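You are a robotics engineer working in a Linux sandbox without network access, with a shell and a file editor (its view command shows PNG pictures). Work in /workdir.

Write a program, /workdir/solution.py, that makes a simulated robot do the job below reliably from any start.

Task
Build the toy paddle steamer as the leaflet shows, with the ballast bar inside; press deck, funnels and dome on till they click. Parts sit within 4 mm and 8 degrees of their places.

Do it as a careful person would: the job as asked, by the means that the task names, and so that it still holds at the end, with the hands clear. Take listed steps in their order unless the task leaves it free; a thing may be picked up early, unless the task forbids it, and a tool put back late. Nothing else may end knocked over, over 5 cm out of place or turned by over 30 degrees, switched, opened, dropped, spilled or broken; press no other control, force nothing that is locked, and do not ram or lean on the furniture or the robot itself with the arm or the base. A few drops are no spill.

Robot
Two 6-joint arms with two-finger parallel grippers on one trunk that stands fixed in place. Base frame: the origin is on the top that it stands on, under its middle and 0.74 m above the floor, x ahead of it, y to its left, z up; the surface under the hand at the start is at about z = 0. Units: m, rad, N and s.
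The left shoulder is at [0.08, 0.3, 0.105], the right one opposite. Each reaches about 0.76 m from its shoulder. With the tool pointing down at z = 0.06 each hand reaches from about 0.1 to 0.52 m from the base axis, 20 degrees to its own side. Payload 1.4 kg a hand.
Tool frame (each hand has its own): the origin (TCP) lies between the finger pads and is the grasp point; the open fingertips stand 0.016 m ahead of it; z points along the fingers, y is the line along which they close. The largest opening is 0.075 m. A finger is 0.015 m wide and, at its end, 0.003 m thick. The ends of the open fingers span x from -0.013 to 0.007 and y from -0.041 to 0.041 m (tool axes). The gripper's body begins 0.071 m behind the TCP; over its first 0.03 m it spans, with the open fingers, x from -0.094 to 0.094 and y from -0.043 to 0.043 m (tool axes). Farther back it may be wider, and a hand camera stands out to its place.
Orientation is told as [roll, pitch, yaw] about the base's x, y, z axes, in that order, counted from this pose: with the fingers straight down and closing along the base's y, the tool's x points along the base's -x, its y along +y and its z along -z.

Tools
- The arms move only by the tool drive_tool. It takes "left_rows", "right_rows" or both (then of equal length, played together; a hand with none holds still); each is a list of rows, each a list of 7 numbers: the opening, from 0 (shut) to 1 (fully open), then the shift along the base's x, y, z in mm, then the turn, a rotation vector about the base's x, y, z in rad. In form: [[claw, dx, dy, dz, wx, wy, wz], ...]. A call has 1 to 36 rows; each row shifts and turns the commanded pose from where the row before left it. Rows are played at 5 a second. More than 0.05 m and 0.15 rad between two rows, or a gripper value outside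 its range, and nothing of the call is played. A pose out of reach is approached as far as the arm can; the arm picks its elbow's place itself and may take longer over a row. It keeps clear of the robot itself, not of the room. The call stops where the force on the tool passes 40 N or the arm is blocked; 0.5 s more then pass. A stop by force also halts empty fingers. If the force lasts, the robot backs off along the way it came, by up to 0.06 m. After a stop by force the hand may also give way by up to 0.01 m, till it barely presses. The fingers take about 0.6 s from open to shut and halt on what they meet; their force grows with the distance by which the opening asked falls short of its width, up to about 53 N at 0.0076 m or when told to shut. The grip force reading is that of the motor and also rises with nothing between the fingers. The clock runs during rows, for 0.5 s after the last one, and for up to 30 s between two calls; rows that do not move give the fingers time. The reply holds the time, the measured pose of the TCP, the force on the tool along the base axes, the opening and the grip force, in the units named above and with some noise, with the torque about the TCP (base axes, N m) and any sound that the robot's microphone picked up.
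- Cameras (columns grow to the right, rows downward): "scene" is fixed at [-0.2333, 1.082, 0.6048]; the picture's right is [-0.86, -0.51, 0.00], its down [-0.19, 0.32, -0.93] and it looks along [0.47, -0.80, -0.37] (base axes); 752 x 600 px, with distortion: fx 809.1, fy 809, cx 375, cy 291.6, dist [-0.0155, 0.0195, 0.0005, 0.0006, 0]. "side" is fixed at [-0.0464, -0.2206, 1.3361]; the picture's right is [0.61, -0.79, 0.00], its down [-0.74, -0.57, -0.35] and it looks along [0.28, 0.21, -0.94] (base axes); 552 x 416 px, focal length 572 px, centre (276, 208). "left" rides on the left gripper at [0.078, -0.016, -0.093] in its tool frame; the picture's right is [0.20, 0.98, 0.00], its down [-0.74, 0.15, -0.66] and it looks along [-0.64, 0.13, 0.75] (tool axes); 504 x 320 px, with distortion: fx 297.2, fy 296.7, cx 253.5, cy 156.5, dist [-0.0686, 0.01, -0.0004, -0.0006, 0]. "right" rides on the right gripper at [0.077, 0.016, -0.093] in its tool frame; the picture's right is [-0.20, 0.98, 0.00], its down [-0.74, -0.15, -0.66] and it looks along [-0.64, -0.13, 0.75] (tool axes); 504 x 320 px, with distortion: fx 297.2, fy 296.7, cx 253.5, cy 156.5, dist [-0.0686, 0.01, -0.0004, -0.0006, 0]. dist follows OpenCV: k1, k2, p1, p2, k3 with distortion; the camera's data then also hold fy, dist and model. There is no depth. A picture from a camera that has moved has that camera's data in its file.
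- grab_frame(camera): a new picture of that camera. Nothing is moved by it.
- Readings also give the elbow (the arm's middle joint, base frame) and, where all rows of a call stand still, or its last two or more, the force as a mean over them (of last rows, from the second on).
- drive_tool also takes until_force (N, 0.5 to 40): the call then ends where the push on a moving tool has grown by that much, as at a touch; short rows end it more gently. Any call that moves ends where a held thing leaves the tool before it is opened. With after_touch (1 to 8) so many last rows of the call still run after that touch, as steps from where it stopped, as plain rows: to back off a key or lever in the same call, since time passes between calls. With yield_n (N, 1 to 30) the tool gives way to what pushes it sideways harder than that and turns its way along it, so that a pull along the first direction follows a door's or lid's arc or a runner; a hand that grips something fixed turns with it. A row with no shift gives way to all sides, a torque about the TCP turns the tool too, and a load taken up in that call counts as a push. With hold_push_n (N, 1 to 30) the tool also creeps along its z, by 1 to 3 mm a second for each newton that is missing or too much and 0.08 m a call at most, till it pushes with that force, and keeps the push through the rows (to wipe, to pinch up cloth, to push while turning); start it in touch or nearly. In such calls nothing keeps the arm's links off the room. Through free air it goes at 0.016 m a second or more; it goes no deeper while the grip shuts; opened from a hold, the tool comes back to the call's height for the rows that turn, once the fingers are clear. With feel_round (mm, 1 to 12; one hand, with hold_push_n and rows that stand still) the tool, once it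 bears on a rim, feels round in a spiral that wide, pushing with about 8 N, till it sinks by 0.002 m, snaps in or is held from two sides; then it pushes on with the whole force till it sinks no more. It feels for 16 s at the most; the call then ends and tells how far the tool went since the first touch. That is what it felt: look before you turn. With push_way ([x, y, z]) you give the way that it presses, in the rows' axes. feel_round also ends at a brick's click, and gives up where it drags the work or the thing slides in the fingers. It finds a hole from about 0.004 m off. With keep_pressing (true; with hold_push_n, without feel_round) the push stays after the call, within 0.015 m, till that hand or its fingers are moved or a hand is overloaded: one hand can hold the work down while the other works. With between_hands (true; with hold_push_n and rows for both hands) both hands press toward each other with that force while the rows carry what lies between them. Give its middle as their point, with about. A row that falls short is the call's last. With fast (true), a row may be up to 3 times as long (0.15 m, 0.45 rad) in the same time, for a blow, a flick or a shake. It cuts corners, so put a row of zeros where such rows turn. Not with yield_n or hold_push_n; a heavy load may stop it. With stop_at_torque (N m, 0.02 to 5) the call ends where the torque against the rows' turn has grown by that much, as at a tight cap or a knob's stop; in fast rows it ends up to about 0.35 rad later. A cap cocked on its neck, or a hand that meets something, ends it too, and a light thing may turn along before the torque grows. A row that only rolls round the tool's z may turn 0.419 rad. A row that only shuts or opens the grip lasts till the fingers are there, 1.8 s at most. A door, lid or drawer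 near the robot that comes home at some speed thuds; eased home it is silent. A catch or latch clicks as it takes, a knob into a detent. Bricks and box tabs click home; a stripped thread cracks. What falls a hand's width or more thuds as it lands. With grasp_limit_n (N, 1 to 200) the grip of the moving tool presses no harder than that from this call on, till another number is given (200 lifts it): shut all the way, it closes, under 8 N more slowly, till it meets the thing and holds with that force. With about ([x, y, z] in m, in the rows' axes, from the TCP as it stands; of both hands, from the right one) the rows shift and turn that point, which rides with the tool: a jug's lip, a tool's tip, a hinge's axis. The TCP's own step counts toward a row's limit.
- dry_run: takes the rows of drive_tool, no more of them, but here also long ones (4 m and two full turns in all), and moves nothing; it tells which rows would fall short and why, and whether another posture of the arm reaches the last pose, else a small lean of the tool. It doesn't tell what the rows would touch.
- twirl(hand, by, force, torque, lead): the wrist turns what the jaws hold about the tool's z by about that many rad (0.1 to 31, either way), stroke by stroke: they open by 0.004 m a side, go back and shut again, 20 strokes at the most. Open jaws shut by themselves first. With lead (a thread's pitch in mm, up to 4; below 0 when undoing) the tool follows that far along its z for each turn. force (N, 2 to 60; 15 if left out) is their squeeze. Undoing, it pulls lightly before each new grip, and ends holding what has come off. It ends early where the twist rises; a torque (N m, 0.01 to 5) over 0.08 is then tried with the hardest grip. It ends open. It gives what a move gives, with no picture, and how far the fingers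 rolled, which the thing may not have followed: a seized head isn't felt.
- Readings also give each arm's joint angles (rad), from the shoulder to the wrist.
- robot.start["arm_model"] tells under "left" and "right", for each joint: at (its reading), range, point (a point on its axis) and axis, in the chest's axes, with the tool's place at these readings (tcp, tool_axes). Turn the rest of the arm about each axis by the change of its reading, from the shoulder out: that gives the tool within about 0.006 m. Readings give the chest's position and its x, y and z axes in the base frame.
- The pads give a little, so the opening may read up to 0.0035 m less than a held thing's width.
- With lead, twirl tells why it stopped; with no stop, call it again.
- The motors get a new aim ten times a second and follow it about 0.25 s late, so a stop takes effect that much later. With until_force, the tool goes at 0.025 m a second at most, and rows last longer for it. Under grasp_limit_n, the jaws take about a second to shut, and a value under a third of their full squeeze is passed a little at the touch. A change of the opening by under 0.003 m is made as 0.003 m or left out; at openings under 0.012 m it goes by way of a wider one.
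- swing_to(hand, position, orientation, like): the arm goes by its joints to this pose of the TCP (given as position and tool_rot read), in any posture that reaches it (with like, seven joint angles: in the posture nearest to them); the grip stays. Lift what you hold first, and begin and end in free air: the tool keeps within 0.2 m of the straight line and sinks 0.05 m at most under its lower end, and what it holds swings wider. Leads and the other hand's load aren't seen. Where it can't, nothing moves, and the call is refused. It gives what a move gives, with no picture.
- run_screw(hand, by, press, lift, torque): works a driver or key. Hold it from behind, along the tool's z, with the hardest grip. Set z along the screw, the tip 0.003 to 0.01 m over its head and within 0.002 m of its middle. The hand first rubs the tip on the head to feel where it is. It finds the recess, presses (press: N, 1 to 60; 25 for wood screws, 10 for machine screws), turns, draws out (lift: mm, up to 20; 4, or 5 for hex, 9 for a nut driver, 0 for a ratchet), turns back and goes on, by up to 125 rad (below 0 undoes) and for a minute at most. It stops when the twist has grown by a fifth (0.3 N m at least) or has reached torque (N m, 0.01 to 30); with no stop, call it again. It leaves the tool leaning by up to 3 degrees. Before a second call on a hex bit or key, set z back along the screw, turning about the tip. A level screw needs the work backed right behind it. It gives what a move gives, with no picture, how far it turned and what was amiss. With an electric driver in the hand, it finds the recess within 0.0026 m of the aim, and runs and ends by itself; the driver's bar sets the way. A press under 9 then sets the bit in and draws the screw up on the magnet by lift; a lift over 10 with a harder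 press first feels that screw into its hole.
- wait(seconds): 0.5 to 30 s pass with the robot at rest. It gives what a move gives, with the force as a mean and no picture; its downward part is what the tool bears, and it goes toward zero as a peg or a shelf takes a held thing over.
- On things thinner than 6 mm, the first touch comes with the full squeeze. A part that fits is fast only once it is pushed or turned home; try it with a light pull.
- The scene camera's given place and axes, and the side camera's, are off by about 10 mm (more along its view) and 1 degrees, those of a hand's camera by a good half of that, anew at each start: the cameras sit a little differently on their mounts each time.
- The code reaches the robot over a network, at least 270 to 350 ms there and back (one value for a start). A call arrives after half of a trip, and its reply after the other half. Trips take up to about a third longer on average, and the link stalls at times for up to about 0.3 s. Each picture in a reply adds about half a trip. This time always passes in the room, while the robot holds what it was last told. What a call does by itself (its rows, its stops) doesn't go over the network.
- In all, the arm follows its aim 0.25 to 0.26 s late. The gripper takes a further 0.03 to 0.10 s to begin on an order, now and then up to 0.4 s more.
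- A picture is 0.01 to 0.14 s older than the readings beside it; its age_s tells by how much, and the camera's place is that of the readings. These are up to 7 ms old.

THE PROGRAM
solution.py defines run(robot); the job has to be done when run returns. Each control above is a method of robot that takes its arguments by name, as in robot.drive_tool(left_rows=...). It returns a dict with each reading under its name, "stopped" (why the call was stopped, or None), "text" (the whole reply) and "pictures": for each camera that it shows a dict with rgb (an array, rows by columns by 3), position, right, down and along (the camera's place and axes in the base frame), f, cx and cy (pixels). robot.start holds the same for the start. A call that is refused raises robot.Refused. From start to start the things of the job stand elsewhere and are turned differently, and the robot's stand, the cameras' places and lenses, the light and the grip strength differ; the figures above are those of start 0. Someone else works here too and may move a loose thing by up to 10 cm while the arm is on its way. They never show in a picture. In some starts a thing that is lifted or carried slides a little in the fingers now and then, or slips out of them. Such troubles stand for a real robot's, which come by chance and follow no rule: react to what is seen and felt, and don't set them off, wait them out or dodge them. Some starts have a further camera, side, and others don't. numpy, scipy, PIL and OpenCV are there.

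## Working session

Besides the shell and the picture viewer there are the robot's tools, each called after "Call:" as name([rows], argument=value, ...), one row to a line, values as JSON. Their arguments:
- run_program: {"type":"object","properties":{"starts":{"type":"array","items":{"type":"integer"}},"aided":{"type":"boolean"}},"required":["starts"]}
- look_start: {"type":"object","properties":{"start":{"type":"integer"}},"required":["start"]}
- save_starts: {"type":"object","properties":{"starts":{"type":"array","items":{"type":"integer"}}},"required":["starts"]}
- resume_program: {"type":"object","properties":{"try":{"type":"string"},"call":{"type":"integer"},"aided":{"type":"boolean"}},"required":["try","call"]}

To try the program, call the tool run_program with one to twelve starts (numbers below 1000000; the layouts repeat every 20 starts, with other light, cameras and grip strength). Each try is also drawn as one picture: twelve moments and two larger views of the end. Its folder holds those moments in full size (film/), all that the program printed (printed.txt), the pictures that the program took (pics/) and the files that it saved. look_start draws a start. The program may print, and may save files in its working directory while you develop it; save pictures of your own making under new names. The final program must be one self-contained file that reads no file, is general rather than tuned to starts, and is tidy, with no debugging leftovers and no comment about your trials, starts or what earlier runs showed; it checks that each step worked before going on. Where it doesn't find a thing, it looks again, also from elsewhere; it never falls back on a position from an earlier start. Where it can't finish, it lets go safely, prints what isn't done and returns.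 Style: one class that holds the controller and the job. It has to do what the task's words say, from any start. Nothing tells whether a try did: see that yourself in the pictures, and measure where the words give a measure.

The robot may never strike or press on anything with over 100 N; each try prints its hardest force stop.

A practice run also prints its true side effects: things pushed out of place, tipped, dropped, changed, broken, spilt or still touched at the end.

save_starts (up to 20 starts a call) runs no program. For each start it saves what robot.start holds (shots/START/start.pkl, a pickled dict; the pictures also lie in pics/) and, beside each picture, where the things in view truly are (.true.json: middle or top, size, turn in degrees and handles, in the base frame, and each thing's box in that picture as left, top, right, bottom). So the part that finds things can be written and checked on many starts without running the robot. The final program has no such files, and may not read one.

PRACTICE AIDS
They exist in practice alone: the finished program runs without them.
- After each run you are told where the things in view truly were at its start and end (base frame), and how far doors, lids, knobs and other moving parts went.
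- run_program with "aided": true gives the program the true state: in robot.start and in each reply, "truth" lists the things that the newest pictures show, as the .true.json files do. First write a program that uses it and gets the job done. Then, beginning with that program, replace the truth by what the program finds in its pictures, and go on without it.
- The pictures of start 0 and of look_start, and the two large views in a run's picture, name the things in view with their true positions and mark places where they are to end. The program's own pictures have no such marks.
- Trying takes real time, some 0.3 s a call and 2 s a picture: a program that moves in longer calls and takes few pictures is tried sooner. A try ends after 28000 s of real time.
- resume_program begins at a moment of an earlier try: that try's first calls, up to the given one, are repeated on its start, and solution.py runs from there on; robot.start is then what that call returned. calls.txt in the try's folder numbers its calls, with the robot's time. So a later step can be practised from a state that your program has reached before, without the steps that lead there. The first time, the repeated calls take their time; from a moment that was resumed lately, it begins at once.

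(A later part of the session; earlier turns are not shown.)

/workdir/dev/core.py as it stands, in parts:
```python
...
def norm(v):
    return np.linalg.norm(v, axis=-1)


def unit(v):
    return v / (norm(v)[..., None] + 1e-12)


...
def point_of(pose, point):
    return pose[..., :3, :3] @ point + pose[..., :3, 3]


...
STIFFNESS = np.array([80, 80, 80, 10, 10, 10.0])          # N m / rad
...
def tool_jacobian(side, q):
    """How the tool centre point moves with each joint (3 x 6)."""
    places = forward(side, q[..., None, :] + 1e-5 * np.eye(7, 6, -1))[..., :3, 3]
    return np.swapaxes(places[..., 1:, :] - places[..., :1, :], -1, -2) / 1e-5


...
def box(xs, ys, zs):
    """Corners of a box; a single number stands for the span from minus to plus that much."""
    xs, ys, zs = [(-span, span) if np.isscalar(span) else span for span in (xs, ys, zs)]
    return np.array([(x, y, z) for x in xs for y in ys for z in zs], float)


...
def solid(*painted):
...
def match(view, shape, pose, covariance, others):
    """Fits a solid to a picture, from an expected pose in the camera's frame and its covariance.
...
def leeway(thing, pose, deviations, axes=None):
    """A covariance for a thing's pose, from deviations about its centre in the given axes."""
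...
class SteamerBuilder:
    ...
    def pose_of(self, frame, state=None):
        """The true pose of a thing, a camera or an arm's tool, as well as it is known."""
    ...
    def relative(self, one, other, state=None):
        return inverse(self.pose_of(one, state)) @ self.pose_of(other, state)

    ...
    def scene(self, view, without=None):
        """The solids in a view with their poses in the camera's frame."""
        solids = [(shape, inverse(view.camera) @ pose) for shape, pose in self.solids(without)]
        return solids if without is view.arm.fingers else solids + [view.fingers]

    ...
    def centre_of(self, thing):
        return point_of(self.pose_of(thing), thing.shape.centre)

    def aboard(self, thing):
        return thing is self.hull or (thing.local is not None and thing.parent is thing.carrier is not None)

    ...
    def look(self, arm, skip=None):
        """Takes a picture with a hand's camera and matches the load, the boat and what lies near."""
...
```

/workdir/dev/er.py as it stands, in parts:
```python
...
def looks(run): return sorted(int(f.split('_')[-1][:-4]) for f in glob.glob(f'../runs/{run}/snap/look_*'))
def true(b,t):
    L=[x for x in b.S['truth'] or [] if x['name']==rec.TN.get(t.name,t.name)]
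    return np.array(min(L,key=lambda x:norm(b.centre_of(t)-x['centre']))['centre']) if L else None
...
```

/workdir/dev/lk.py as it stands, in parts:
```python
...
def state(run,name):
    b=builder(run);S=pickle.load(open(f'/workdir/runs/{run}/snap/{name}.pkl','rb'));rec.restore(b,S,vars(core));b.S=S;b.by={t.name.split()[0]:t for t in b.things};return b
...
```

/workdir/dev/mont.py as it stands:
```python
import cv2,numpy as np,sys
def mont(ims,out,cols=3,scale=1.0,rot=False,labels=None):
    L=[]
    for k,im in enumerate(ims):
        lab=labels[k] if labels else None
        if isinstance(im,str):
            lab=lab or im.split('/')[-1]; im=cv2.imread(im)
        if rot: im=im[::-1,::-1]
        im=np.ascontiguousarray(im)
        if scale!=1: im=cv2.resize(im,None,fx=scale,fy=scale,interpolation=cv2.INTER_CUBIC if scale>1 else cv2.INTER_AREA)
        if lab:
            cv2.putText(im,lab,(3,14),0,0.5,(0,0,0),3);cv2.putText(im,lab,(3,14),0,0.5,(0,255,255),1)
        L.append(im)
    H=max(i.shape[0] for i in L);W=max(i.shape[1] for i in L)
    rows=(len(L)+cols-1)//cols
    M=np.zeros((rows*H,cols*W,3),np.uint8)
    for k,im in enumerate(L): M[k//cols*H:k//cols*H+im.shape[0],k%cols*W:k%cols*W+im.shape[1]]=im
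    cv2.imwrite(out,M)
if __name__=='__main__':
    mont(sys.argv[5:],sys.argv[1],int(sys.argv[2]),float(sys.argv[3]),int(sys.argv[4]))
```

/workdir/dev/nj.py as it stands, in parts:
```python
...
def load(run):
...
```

View /workdir/v/a.png

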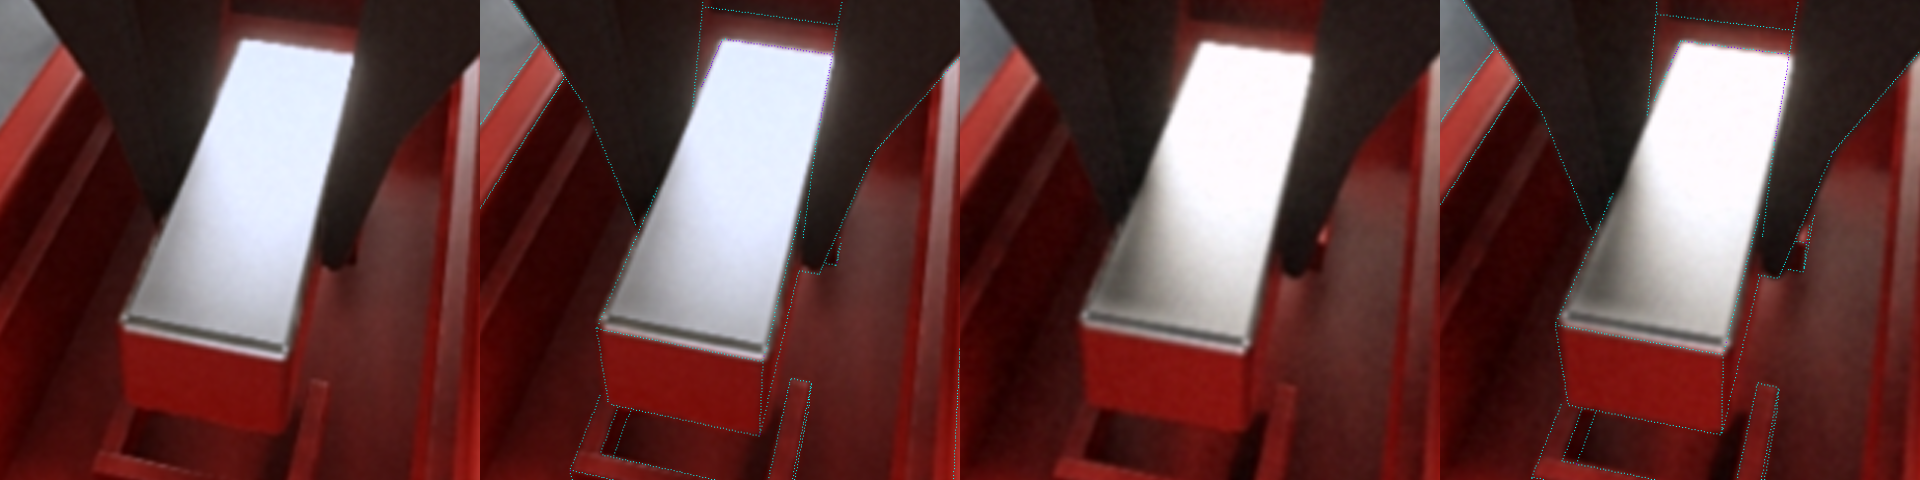

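```bash
cd /workdir/dev; python3 lk.py 018_start16 889 018_start12 830 192 018_start1 1170 018_start7 58 018_start5 603; grep -E "examine|plan" ../runs/018_start7/log.txt | head -4 | cut -c1-200;  grep -E "plan life" ../runs/018_start1/log.txt | head -4 | cut -c1-200; grep -E "examine|plan" ../runs/018_start3/log.txt | cut -c1-170
```

```text
889 deck:0.92/13/328
830 wheel:0.67/0/14 deck:0.92/1/287
192 wheel:0.76/1/12 deck:0.86/1/336 cabin:0.94/0/138
1170 lifebu:0.89/3/53
58 
603 hull:0.90/0/19 wheel:0.80/2/26 funnel:0.81/7/152
  examine ballast bar #58x4 True [194.7 388.3  11.7] y100 t90 truth [195. 387.  10.] y99 t90 est-true [-0.3  1.3  1.7]
  EXC plan ballast bar RuntimeError('no hand can get at the ballast bar')
  examine ballast bar #76x5 True [195.4 388.6  11.1] y100 t91 truth [195. 387.  10.] y99 t90 est-true [0.4 1.6 1.1]
  EXC plan ballast bar RuntimeError('no hand can get at the ballast bar')
 plan lifebuoy #1164 left cost 9.36 w33 tilt 38 stop None
 plan lifebuoy #1189 left cost 10.86 w33 tilt 39 stop None
 plan lifebuoy #1240 left cost 12.48 w33 tilt 37 stop None
 plan lifebuoy #1265 left cost 13.87 w33 tilt 39 stop None
  examine ballast bar #58x4 True [313.7 343.5  16.3] y24 t24 truth [312. 344.  16.] y25 t23 est-true [ 1.7 -0.5  0.3]
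 plan ballast bar #58 left cost 9.32 w60 tilt 20 stop (array([ 206. , -146. ,   16.7]), np.float64(1.0))
  examine ballast bar #164x4 True [316.7 346.6  18.7] y21 t20 truth [318. 347.  15.] y22 t21 est-true [-1.3 -0.4  3.7]
 plan ballast bar #164 left cost 6.27 w60 tilt 16 stop (array([296. , 244. ,  16.6]), np.float64(1.0))
  examine ballast bar #218x4 True [320.9 347.9  17.3] y19 t28 truth [320. 348.  15.] y20 t21 est-true [ 0.9 -0.1  2.3]
 plan ballast bar #218 left cost 7.91 w60 tilt 16 stop (array([396. , 264. ,  16.6]), np.float64(1.0))
  examine ballast bar #280x4 True [319.3 353.   16.9] y18 t27 truth [318. 353.  13.] y16 t18 est-true [1.3 0.  3.9]
 plan ballast bar #280 left cost 9.32 w60 tilt 14 stop (array([396. , 264. ,  16.6]), np.float64(1.0))
  examine ballast bar #352x5 True [321.1 360.5   8.2] y16 t6 truth [320. 361.   8.] y14 t0 est-true [ 1.1 -0.5  0.2]
  EXC plan ballast bar RuntimeError('no hand can get at the ballast bar')
  examine ballast bar #369x4 True [319.4 361.2   8.9] y15 t6 truth [320. 361.   8.] y14 t0 est-true [-0.6  0.2  0.9]
  EXC plan ballast bar RuntimeError('no hand can get at the ballast bar')
  examine ballast bar #386x4 True [319.6 361.1   9. ] y14 t6 truth [320. 361.   8.] y14 t0 est-true [-0.4  0.1  1. ]
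 plan ballast bar #386 left cost 40.40 w60 tilt 34 stop (array([406. , 274. ,  16.6]), np.float64(1.0))
  examine ballast bar #429x4 True [320.8 360.9   9. ] y14 t4 truth [320. 361.   8.] y14 t0 est-true [ 0.8 -0.1  1. ]
 plan ballast bar #429 left cost 5.79 w20 tilt 10 stop None
```

View /workdir/v/a.png

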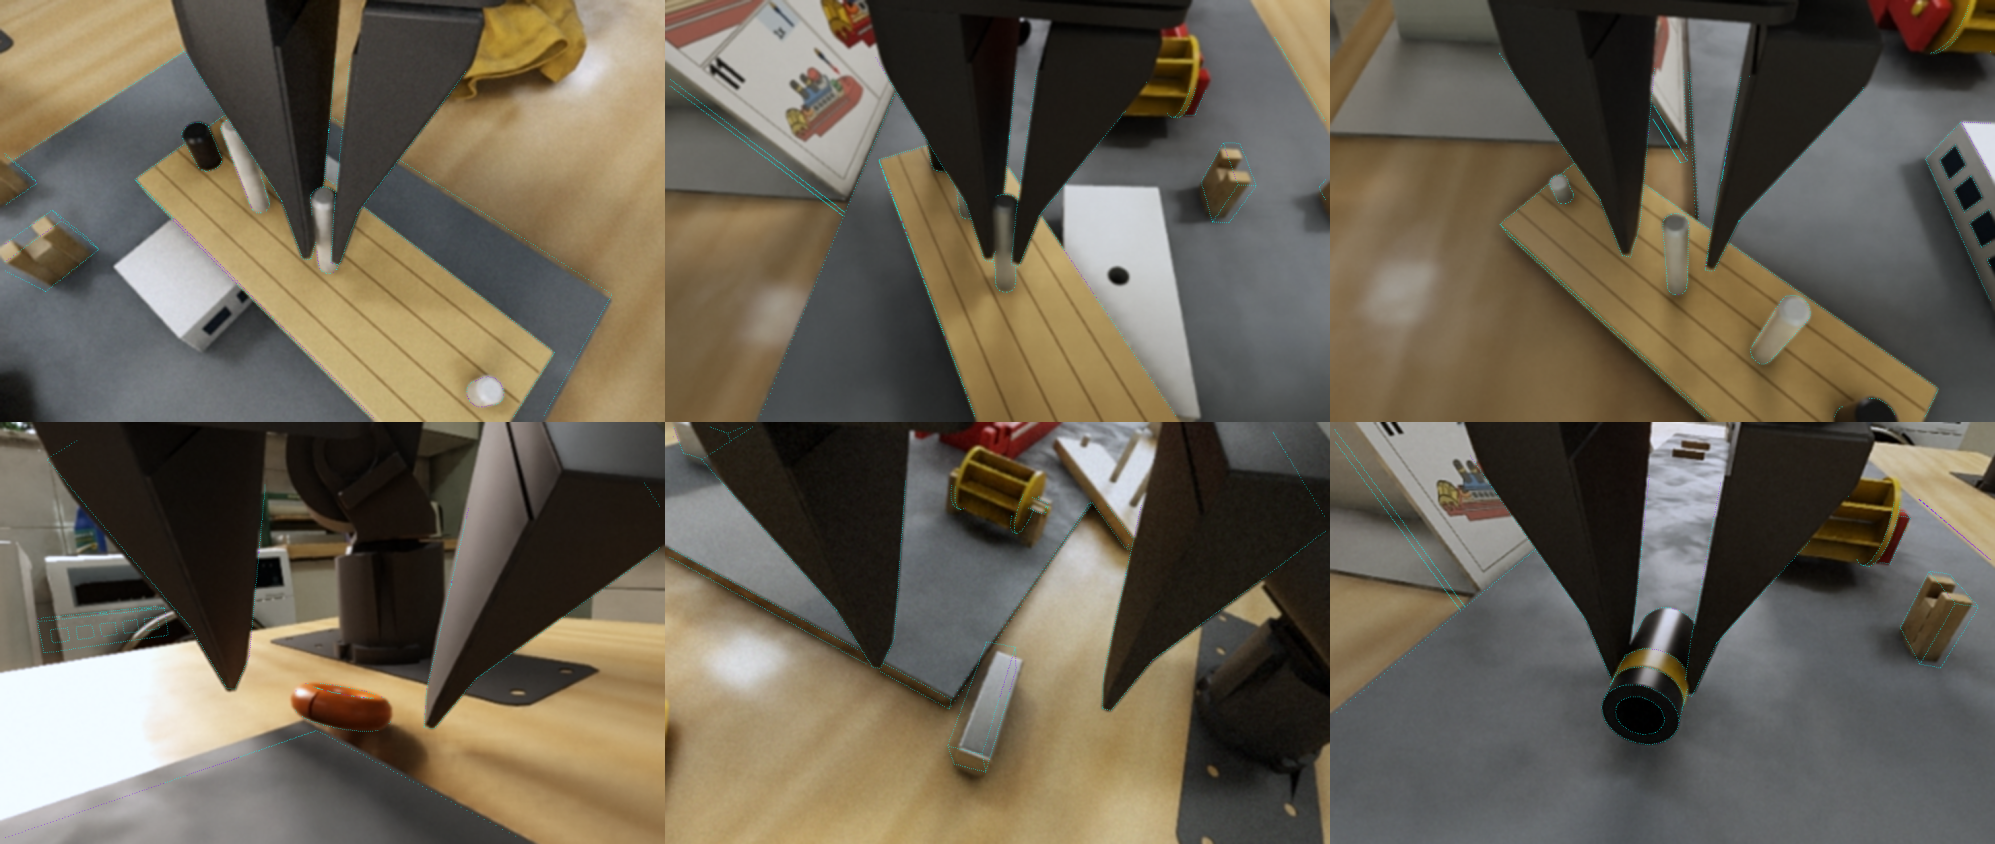

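```bash
cd /workdir/dev; cat > n5.py <<'EOF'
from nj import *
import glob,re
rows=[]
for i,s in enumerate((1,3,5,7,12,16)):
    run='018_start%d'%s;loads={}
    for f in glob.glob(f'../runs/{run}/snap/look_*'):
        n=int(f.split('_')[-1][:-4]);S=pickle.load(open(f,'rb'));loads[n]=[a['load'] for a in S['arms']]
    N=np.array(sorted(loads))
    for c in load(run):
        k=int(c['h']=='right');a,b=N[N<c['n']],N[N>c['n']]
        if not len(a) or not len(b) or loads[a[-1]][k]!=loads[b[0]][k] and c['r'][c['h']+'_grasp_force']<10:ld=None
        else:ld=(loads[b[0]][k] or loads[a[-1]][k]) if c['r'][c['h']+'_grasp_force']>10 else None
        C=c['C']
        if len(C)<5 or np.abs(C[-1]-C[-2]).max()>1e-4:continue
        d=np.diff(C,axis=0);last=d[np.abs(d).max(1)>1e-4]
        if not len(last):continue
        rows.append(dict(i=i,k=k,ld=ld,q=c['q1'],lead=C[-1]-c['q1'],moved=c['q1']-c['q0'],last=last[-1],dist=np.abs(d).sum(0),n=c['n']))
pickle.dump(rows,open('/tmp/rows.pkl','wb'))
EOF
python3 n5.py; cat > n6.py <<'EOF'
from nj import *
np.set_printoptions(precision=1)
rows=pickle.load(open('/tmp/rows.pkl','rb'))
for j in range(6):
    A=[];y=[];I=[]
    for r in rows:
        s=np.sign(r['last'][j])
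        if abs(r['moved'][j])>0.012 and s==np.sign(r['moved'][j]) and abs(r['last'][j])>0.0003 and s*r['lead'][j]>-0.005:
            side=1-2*r['k'];Jz=tool_jacobian(side,r['q'])[2,j]/STIFFNESS[j]*1000;fast=np.log(np.clip(abs(r['last'][j]),0.003,0.1)/0.008)
            bar,deck=r['ld']=='ballast bar',r['ld']=='deck'
            A.append([s,s*abs(Jz),1,Jz,Jz*bar,Jz*deck,s*fast]);y.append(r['lead'][j]*1000);I.append(r['i']*2+r['k'])
    A,y,I=np.array(A),np.array(y),np.array(I);w=np.ones(len(y))
    for _ in range(10):
        c=np.linalg.lstsq(A*w[:,None],y*w,rcond=1e-4)[0];e=y-A@c;w=1/np.sqrt(1+(e/3)**2)
    print('j%d'%(j+1),len(y),'s,s|Jz|,1,Jz,bar,deck,fast',np.round(c,2).tolist(),'mad %.1f'%np.median(abs(e)),'Jz',np.percentile(A[:,3],[5,50,95]),'per arm',np.array([np.median((e*A[:,0])[I==i]) for i in np.unique(I)]))
EOF
python3 n6.py
```

```text
j1 945 s,s|Jz|,1,Jz,bar,deck,fast [7.52, 0.0, -0.41, 0.0, 0.0, 0.0, -1.04] mad 2.6 Jz [0. 0. 0.] per arm [ 0.9 -1.3  0.6 -0.7 -0.4  1.5 -0.1  0.3 -1.4 -0.5  0.3 -0.9]
j2 1514 s,s|Jz|,1,Jz,bar,deck,fast [1.0, 4.61, 0.89, 0.85, 1.83, 0.38, -2.15] mad 3.7 Jz [-5.5 -3.2 -2.3] per arm [ 0.1 -0.6  2.2  0.1 -0.2  0.4 -2.1 -0.3  3.8 -2.7  1.7 -4.5]
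j3 1237 s,s|Jz|,1,Jz,bar,deck,fast [16.45, 0.31, -6.77, -1.25, 1.01, -0.49, 0.14] mad 3.8 Jz [-4.4 -3.7 -2.3] per arm [-0.2  0.5  1.2  0.8  0.1  0.8 -2.   0.9  2.5 -1.3  0.9 -1.1]
j4 1246 s,s|Jz|,1,Jz,bar,deck,fast [13.3, 0.28, -0.84, 0.09, 1.6, 1.09, 0.67] mad 4.0 Jz [-10.5  -5.3   5.6] per arm [-1.2 -0.9  1.5  2.2 -0.4  0.9 -2.6  0.2  2.4 -1.   1.5  0.2]
j5 989 s,s|Jz|,1,Jz,bar,deck,fast [11.65, 0.6, -0.68, 0.09, -0.47, 0.52, 0.39] mad 3.1 Jz [-12.6  -0.   14.9] per arm [ 2.8  0.3 -1.   2.3 -0.8  3.6 -0.7 -1.7 -0.3  0.4 -0.7 -2. ]
j6 991 s,s|Jz|,1,Jz,bar,deck,fast [13.17, -0.63, -2.34, 1.56, 7.83, -3.71, 1.12] mad 4.2 Jz [-1.6  0.   1.6] per arm [ 1.   1.5  2.5 -1.   0.1 -1.8 -3.   1.7  2.9 -1.5  3.  -2.8]
```

```bash
cd /workdir/dev; cat > b3.py <<'EOF'
from er import *
models={'cur':solid((STEEL,box(29.35,9.55,7.65))),'top':solid((STEEL,box(28.7,8.7,8))),'top2':solid((STEEL,box(29,9.0,7.9))),'t3':solid((STEEL,box(29.2,9.2,8)))}
for run in ['018_start%d'%s for s in (1,3,5,12,16)]+['017_start20','017_start23']:
    A={(k,l):[] for k in models for l in (0,1)}
    for n in looks(run):
        if n>330:break
        b=state(run,f'look_{n}');arm=b.arms[b.S['hand']=='right'];p=b.by['ballast'];ld=int(arm.load is p)
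        if p.local is None or b.aboard(p) or len(A['cur',ld])>=8 or (arm.load and not ld):continue
        if norm(b.centre_of(p)-b.pose_of(arm)[:3,3])>0.1:continue
        b,v=look(run,n);tp=true(b,p)
        if tp is None or norm(tp-b.centre_of(p))>0.01:continue
        tt=[x['tilt'] for x in b.S['truth'] if x['name']==p.name][0]
        if tt>2:continue
        ray=unit(tp-v.camera[:3,3])
        for k,m in models.items():
            P=b.relative(arm.camera,p);f=match(v,m,P,leeway(p,b.pose_of(p),np.array([3,3,3,40,40,40])*.001),b.scene(v,p))
            if f:A[k,ld].append([(point_of(v.camera@f.pose,m.centre)-tp)[2]*1000,np.arccos(abs((v.camera@f.pose)[2,2]))*1000,f.share*10])
    for l in (1,0):print(run[4:].ljust(8),'LH'[l],*['%s %s'%(k,np.mean(A[k,l],0)) for k in models if A[k,l]],len(A['cur',l]))
EOF
export OMP_NUM_THREADS=1; python3 b3.py 2>&1 | sort -k2,2 -s
```

```text
start1   H cur [-1.5 37.2  8.1] top [  1.2  39.4   7.9] top2 [  0.3  36.4   8.3] t3 [-0.8 31.8  8.2] 8
start3   H cur [-0.6 25.7  8.5] top [-0.5 50.0  8.4] top2 [-0.7 45.6  8.4] t3 [-0.6 22.0  8.8] 3
start5   H cur [-3.6 35.5  8.5] top [-0.7 31.0  8.3] top2 [-1.6 19.5  8.4] t3 [-2.7 21.8  8.6] 8
start1   L cur [-0.3 44.1  9.0] top [  1.7  35.4   8.8] top2 [  0.8  39.5   9.0] t3 [  0.2  38.7   9.0] 4
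start3   L 0
start5   L cur [-0.6 28.2  8.8] top [  2.2  32.7   8.9] top2 [  1.4  20.2   8.9] t3 [  0.7  24.3   8.9] 4
start12  H cur [-0.9 35.2  8.8] top [  1.8  14.1   8.8] top2 [  1.0  18.1   8.9] t3 [  0.1  21.4   8.9] 7
start16  H cur [-3.1 25.0  9.0] top [  0.4  49.4   8.6] top2 [-1.2 26.5  8.8] t3 [-2.2 20.5  8.8] 8
start20  H cur [-0.3 41.2  9.1] top [  1.6  23.6   8.7] top2 [  0.8  32.2   9.0] t3 [-0.5 24.9  9.1] 8
start23  H cur [-2.3 36.0  7.7] top [-0.3 15.3  7.6] top2 [-0.7 16.1  7.7] t3 [-1.3 18.9  7.6] 8
start12  L cur [-0.3 31.1  8.6] top [  3.7  38.1   8.7] top2 [  2.0  38.4   8.6] t3 [  1.1  30.0   8.6] 4
start16  L cur [-0.7 44.9  8.6] top [  2.0  58.1   8.5] top2 [  0.9  38.2   8.5] t3 [  0.3  34.3   8.6] 4
start20  L cur [  1.3  16.8   8.7] top [  2.2  38.1   8.8] top2 [  1.7  28.3   8.9] t3 [  0.9  29.4   8.8] 4
start23  L 0
```

```bash
cd /workdir/dev; cat ed.py; grep -n "rgb" viz.py | head -5; sed -n 380,440p ../runs/018_start5/log.txt | grep -v "look right" | sed 's/hull.*|/|/' | cut -c1-150
```

```text
def sub(p,a,b):
    p='/workdir/'+p;s=open(p).read();assert a in s,(p,a);open(p,'w').write(s.replace(a,b))
def fn(p,name,new):
    """replace a whole def"""
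    import re
    p='/workdir/'+p;s=open(p).read();m=re.search(r'^( *)def %s\(.*?(?=^\n+(?: {0,%%d}\S|\Z)|\Z)'%name%len(re.search(r'^( *)def %s\('%name,s,re.M)[1]),s,re.M|re.S)
    open(p,'w').write(s[:m.start()]+(new.strip('\n')+'\n'+s[m.end():] if new else s[m.end():].lstrip('\n')))
7:    im=cv2.resize(np.clip(view.rgb,0,255).astype(np.uint8)[...,::-1],None,fx=scale,fy=scale,interpolation=cv2.INTER_CUBIC)
19:    im=cv2.resize(np.clip(view.rgb,0,255).astype(np.uint8)[...,::-1],None,fx=scale,fy=scale,interpolation=cv2.INTER_CUBIC)
   recognise rear funnel #521 0.90:82@441,-206
  examine rear funnel #521x4 True [ 444.4 -185.    20. ] y172 t90 truth [ 444. -184.   20.] y172 t90 est-true [ 0.4 -1.  -0. ]
 plan rear funnel #521 left cost 3.26 w22 tilt 42 stop None
 > pick_up rear funnel #521 t=1074
  look left #524 hull:0.73/7/351 deck:0.49/6/53 !barrel:0.34/0/28 cabin:0.60/4/43 !roof:0.04/2/13 funnel:0.66/1/145 funnel:0.84/6/70
  glide left #525 miss [ -1.5  -2.6   6.9  -9.  -13.9  -2.6] F[-7.7  6.7 -2. ] w49.6
  glide left #526 miss [ 5.2  3.1  6.  -8.5 -9.5 13.9] F[-8.1 11.3 -0.2] w49.6
  look left #527 hull:0.72/6/278 !deck:0.08/2/20 funnel:0.57/1/147 funnel:0.91/1/40
  line_up left 0.001 #535x8 miss [ -0.3   0.2   1.4 -31.7  23.1 -17.1]
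  set_opening left 0 #536 F[ 3.1 -3.3  1.1] w21.2 g27
  glide left #537 miss [ 0.1  0.1 -3.3  1.8  0.7  1.5] F[ 0.7 -0.2 -3. ] w21.2
 > carry left deck #537 t=1115
 > enter left 0.0125 #539 t=1126
  look left #540 | inhand [-0.5 -0.1 -0.2] [ -9.7  -6.1 -10.7] off [ 1.8  0.7 21.6] 27
  line_up left #542x2 miss [ 0.6 -0.3  1.1 13.8  4.9 -7.5]
  look left #543 | inhand [-0.5 -0.1 -0.3] [-9.  -4.8 -9.9] off [ 0.4  0.5 18.7] 9
   EXC line_up left RuntimeError('something is in the way of the left hand')
> recover #546 t=1137
 > clear_off #546 t=1137
  set_opening left 0 #547 F[1.  0.5 2. ] w21.2 g27
 > check_boat #549 t=1145
> mount rear funnel #557 t=1164
 > carry left deck #557 t=1164
 > enter left 0.0125 #559 t=1174
  look left #560 | inhand [-0.5 -0.1 -0.2] [ -9.4  -5.1 -10.3] off [ 0.1  1.5 19.9] 35
  line_up left #562x2 miss [ 1.1 -0.2  0.  13.  20.1 -3.9]
  look left #563 | inhand [-0.5 -0.1 -0.2] [-8.6 -5.8 -9.4] off [ 0.7  0.1 18.5] 8
  sink left 0.1253 #567x4 True left -2.7 F[-7.1  2.5  2.9] w20.9
  glide left #568 miss [  0.2  -0.3   5.4 -13.8   8.7   3.5] F[0.7 1.4 6.6] w20.9
  sink left 0.1128 #570x2 False left 8.9 F[-7.9  3.9  3.8] w20.9
  look left #571 | inhand [-2.2  0.1 -1.8] [  -1.  -505.3   -1.1] off [ 6.9 -0.5  7.2] 326
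  foot_error rear funnel #571 [-0.2 -0.2 11.8] turn [ 11.4 326.1   3.8] truth [344. -37. 115.] y48 t19 est-true [ 1.  -0.8 -0.7]
  foot_error rear funnel #571 [-0.2 -0.2 -0.7] turn [ 11.4 326.1   3.8] truth [344. -37. 115.] y48 t19 est-true [ 1.  -0.8 -0.7]
  line_up left 0.002 #574x3 miss [  1.4   1.3   0.2 -67.9  81.8  18.6]
  look left #575 | inhand [ 0.1 -0.   0. ] [-0.5 16.3 -2.3] off [-1.4  2.8 19.2] 386
   EXC line_up left RuntimeError('something is in the way of the left hand')
> recover #578 t=1209
 > clear_off #578 t=1209
  set_opening left 0 #579 F[-4.5 -0.1  6. ] w20.9 g26
 > check_boat #581 t=1219
 > survey #589 t=1237
 > find_parts #601 t=1269
  recognise dome #601 0.89:28@349,-404
  recognise mast #601 0.81:17t@276,-261
  recognise wheelhouse #601 0.88:94t@415,-410
  recognise front funnel #601 0.79:43@370,-269 0.79:43@370,-271
 > put_aside left #601 t=1269
  > set_down left #601 t=1269
```

```bash
cd /workdir; wc -l src/*.py; cat src/a_geo.py
```

```text
   249 src/a_geo.py
   119 src/b_parts.py
   163 src/c_kit.py
   394 src/d_vision.py
   195 src/e_filter.py
   253 src/f_find.py
   165 src/g_move.py
    86 src/h_plan.py
   326 src/i_job.py
  1950 total
"""Builds the toy paddle steamer with two arms and their hand cameras.

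Every part is known by a small solid model.  The models are matched to the pictures of the
hand cameras, and one Kalman filter holds both the poses of the parts and the errors of the
arms' readings.  For each part a planner picks the hand and the grasp, with a stop on the work
board if the part has to be turned over or round.  The part is lined up over its place by sight,
lowered into it, pressed if it has to click, and looked at again before the next one is taken.
"""
import re
from contextlib import suppress
from functools import lru_cache
from itertools import product
from types import SimpleNamespace as Record

import cv2
import numpy as np
from scipy.linalg import block_diag
from scipy.spatial import ConvexHull, cKDTree
from scipy.spatial.transform import Rotation

X, Y, Z = 0, 1, 2
MM = 0.001
HALF, QUARTER = np.pi, np.pi / 2
DOWN = np.array([0, 0, -1.0])


# ---------------------------------------------------------------------------------------------
# Rigid motions: 4 x 4 matrices, singly or in stacks
# ---------------------------------------------------------------------------------------------

def norm(v):
    return np.linalg.norm(v, axis=-1)


def unit(v):
    return v / (norm(v)[..., None] + 1e-12)


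def turn(axis, angle):
    angle = np.asarray(angle, float)
    pose = np.zeros(angle.shape + (4, 4)) + np.eye(4)
    i, j = (axis + 1) % 3, (axis + 2) % 3
    pose[..., i, i] = pose[..., j, j] = np.cos(angle)
    pose[..., j, i] = np.sin(angle)
    pose[..., i, j] = -np.sin(angle)
    return pose


def shift(offset):
    offset = np.asarray(offset, float)
    pose = np.zeros(offset.shape[:-1] + (4, 4)) + np.eye(4)
    pose[..., :3, 3] = offset
    return pose


def lifted(pose, height):
    return shift(np.multiply.outer(height, [0, 0, 1])) @ pose


def inverse(pose):
    return np.linalg.inv(pose)


def apply(pose, points):
    return points @ np.swapaxes(pose[..., :3, :3], -1, -2) + pose[..., None, :3, 3]


def point_of(pose, point):
    return pose[..., :3, :3] @ point + pose[..., :3, 3]


def motion(vector):
    """The pose for a shift and a rotation vector, given as six numbers."""
    vector = np.array(vector, float)
    pose = shift(vector[..., :3])
    pose[..., :3, :3] = Rotation.from_rotvec(vector[..., 3:]).as_matrix()
    return pose


def vector_of(pose):
    """The six numbers of a pose; undoes motion."""
    turned = Rotation.from_matrix(pose[..., :3, :3]).as_rotvec()
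    return np.concatenate([pose[..., :3, 3], turned], axis=-1)


def swing(start, end):
    """The smallest rotation that takes one direction to another."""
    axis = np.cross(start, end)
    angle = np.arctan2(norm(axis), np.dot(start, end))
    if norm(axis) < 1e-9:
        axis = np.cross(start, np.eye(3)[np.argmin(np.abs(start))])
    return motion(np.r_[0, 0, 0, unit(axis) * angle])


def spread(frame, deviations):
    """The covariance of a pose whose six deviations are given in a frame fixed to it."""
    axes = frame[:3, :3]
    carry = np.block([[axes, np.cross(frame[:3, 3], axes.T).T], [np.zeros((3, 3)), axes]])
    return carry @ np.diag(np.square(deviations)) @ carry.T


# ---------------------------------------------------------------------------------------------
# The arms
# ---------------------------------------------------------------------------------------------

SIDES = {"left": 1, "right": -1}
JOINT_LOW = np.array([-2.583, -1.535, 0.035, -1.535, 0.035, -2.059])
JOINT_HIGH = np.array([3.019, 2.059, 3.054, 1.535, 3.106, 2.059])
STIFFNESS = np.array([80, 80, 80, 10, 10, 10.0])          # N m / rad
FRICTION = np.array([8, 21, 18, 15, 15, 14]) * 0.001      # rad by which a joint trails its command
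SAG = np.array([0, 4, 3, 1, 0, 0]) * 0.001                # rad by which the arm's weight draws it on
PULSE_GAIN = np.array([2.4, 2.4, 2.4, 1.75, 1.75, 1.75])  # a short pull for each rad that it is to turn
JOINT_SETS = [3, 4, 5], [1, 3, 4, 5], [0, 1, 3, 4, 5], [0, 1, 2, 3, 4, 5]     # the deftest first
PARKED = np.array([-0.6, -0.2, 1.5, 1.35, 1.57, 0.0])
LOOKOUTS = np.array([[-0.13, -0.13, 1.63, 1.48, 2.2, -1.85], [0.92, -0.34, 1.89, 1.43, 2.42, -1.81],
                     [0.14, -0.42, 1.94, 1.15, 0.84, 1.73], [-0.39, -0.37, 1.84, 1.3, 0.93, 1.95],
                     [-0.66, -0.09, 1.57, 1.39, 0.93, 1.77]])
FULL_OPENING = 0.075
FINGERS_DOWN = turn(Y, HALF)
PAD = np.array([-0.5, 0, 7.5]) * MM                       # the middle of the pads in the tool frame
TIP = np.array([-0.5, 0, 14.3]) * MM


def forward(side, q):
    """The pose of the tool for joint angles."""
    q = np.moveaxis(q, -1, 0)
    return (shift([0.06, 0.3 * side, 0.105]) @ turn(Z, -side * q[0]) @ shift([0.02, 0, 0])
            @ turn(Y, q[1]) @ shift([0, 0, 0.264]) @ turn(Y, q[2]) @ shift([-0.06, 0, 0.245])
            @ turn(Y, q[3]) @ shift([0, 0, 0.0748]) @ turn(X, -side * (q[4] - QUARTER))
            @ turn(Z, -side * q[5]) @ shift([0.044, 0, 0.1655]))


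def backward(side, tool):
    """The joint angles for a pose of the tool; the elbow is left straight where it is too far."""
    wrist = point_of(tool, [-0.044, 0, -0.1655]) - [0.06, 0.3 * side, 0.105]
    heading = np.arctan2(wrist[..., 1], wrist[..., 0])
    hand = turn(Z, -heading) @ tool
    pitch = np.arctan2(hand[..., 0, 2], hand[..., 2, 2]) % (2 * np.pi)
    lean = -np.arcsin(np.clip(hand[..., 1, 2], -1, 1))
    roll = np.arctan2(hand[..., 1, 0], hand[..., 1, 1])
    out = norm(wrist[..., :2]) - 0.02 - 0.0748 * np.sin(pitch)
    up = wrist[..., 2] - 0.0748 * np.cos(pitch)
    upper, fore = 0.264, np.hypot(0.245, 0.06)
    bend = np.arccos(np.clip((out**2 + up**2 - upper**2 - fore**2) / (2 * upper * fore), -1, 1))
    shoulder = np.arctan2(out, up) - np.arctan2(fore * np.sin(bend), upper + fore * np.cos(bend))
    elbow = bend + np.arctan2(0.06, 0.245)
    return np.stack([-side * heading, shoulder, elbow, pitch - shoulder - elbow,
                     QUARTER - side * lean, -side * roll], axis=-1)


def joint_room(q):
    """How far the tightest joint is from the end of the range that is put to use."""
    low = np.maximum(JOINT_LOW, [-1.7, -1.0, 0.45, -1.0, 0.5, -9])
    high = np.minimum(JOINT_HIGH, [1.35, 1.7, 2.9, 9, 2.64, 9])
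    return np.minimum(q - low, high - q).min(axis=-1)


def tool_jacobian(side, q):
    """How the tool centre point moves with each joint (3 x 6)."""
    places = forward(side, q[..., None, :] + 1e-5 * np.eye(7, 6, -1))[..., :3, 3]
    return np.swapaxes(places[..., 1:, :] - places[..., :1, :], -1, -2) / 1e-5


def push_lead(side, q, force):
    """How far the joints are to be commanded ahead for the tool to push down with that force."""
    return -force * tool_jacobian(side, q)[..., 2, :] / STIFFNESS


def posture(side, tool):
    """Joint angles for a pose; where the wrist cannot turn so far, the position comes first."""
    q = backward(side, tool)
    for _ in range(6):
        q = q.clip(JOINT_LOW + 0.025, JOINT_HIGH - 0.025)
        miss = tool[:3, 3] - forward(side, q)[:3, 3]
        if norm(miss) < 0.00005:
            break
        slopes = tool_jacobian(side, q)[:, :3]
        q[:3] += np.linalg.solve(slopes.T @ slopes + 0.0005 * np.eye(3), slopes.T @ miss)
    return q.clip(JOINT_LOW, JOINT_HIGH)


def dipped(side, q, depth):
    """The posture in which the shoulder alone has lowered the tool by that much."""
    return q + np.eye(6)[1] * depth / -tool_jacobian(side, q)[2, 1]


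def misses(side, q, goal, points, tolerance):
    """How far points that ride with the tool are from their goal, and in a last row how much it leans.

    All is in units of the tolerance, with heights taken along the way on which the shoulder lowers
    the tool.  A lean counts like the miss that it makes over 20 mm.
    """
    tool, target = forward(side, q), forward(side, goal)
    way = (apply(forward(side, dipped(side, goal, MM)) - target, points)).mean(axis=0)
    miss = apply(tool - target, points)
    miss[..., :2] -= miss[..., 2:].mean(axis=-2, keepdims=True) * way[:2] / way[2]
    lean = 0.02 * (tool - target)[..., None, :3, :3] @ target[2, :3]
    return np.concatenate([miss, lean], axis=-2) / tolerance


def steps_between(poses):
    """The shifts and turns, in the base axes, that lead from each pose to the next."""
    steps = vector_of(poses[1:] @ inverse(poses[:-1]))
    steps[:, :3] = np.diff(poses[:, :3, 3], axis=0)
    return steps


def straight(start, end, stride):
    """Poses along a straight line, at most `stride` apart and closer together near its end."""
    whole = steps_between(np.array([start, end]))[0]
    length = max(norm(whole[:3]), 0.2 * norm(whole[3:]), 1e-6)
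    left = [0.0]
    while left[-1] < length:
        left.append(left[-1] + min(stride, 0.0015 + left[-1]))
    poses = motion(np.outer(1 - np.array(left[-2::-1]) / left[-1], whole))
    return shift(start[:3, 3]) @ poses @ shift(-start[:3, 3]) @ start


def read_tool(reply, hand):
    pose = shift(reply[hand + "_position"])
    pose[:3, :3] = Rotation.from_euler("xyz", reply[hand + "_tool_rot"]).as_matrix()
    return pose @ FINGERS_DOWN


def read_camera(picture):
    pose = shift(picture["position"])
    axes = np.c_[picture["right"], picture["down"], picture["along"]]
    pose[:3, :3] = Rotation.from_matrix(axes).as_matrix()
    return pose


@lru_cache(maxsize=64)
def hand_balls(opening):
    """Balls that cover the hand, in the tool frame: centres and radii, with a safety margin."""
    balls = []
    for z, thickness, margin, count in [(12.2, 2.7, 0, 4), (8.5, 3.4, 0, 4), (4, 4.2, 0, 5),
                                        (-2, 5.3, 0, 5), (-9, 6.6, 0.5, 5), (-18, 9.4, 1, 5),
                                        (-30, 14.4, 1.5, 5), (-45, 20.6, 2, 4), (-62, 27, 2, 4)]:
        radius = thickness / 2
        rear = -6.8 - 0.89 * (13.5 - z)
        for x in np.linspace(rear + radius, 5.9 - radius, count):
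            y = opening / 2 / MM + radius + margin
            balls += [(x, side * y, z, radius + margin) for side in (1, -1)]
    balls += [(x, y, -88, 24) for x in (-76, -44, -12) for y in (-25, 0, 25)]
    balls += [(-44, 0, -125, 42), (-44, 0, -195, 65), (78, 0, -100, 36), (35, 0, -115, 20)]
    balls = np.array(balls) * MM
    return balls[:, :3], balls[:, 3]
```

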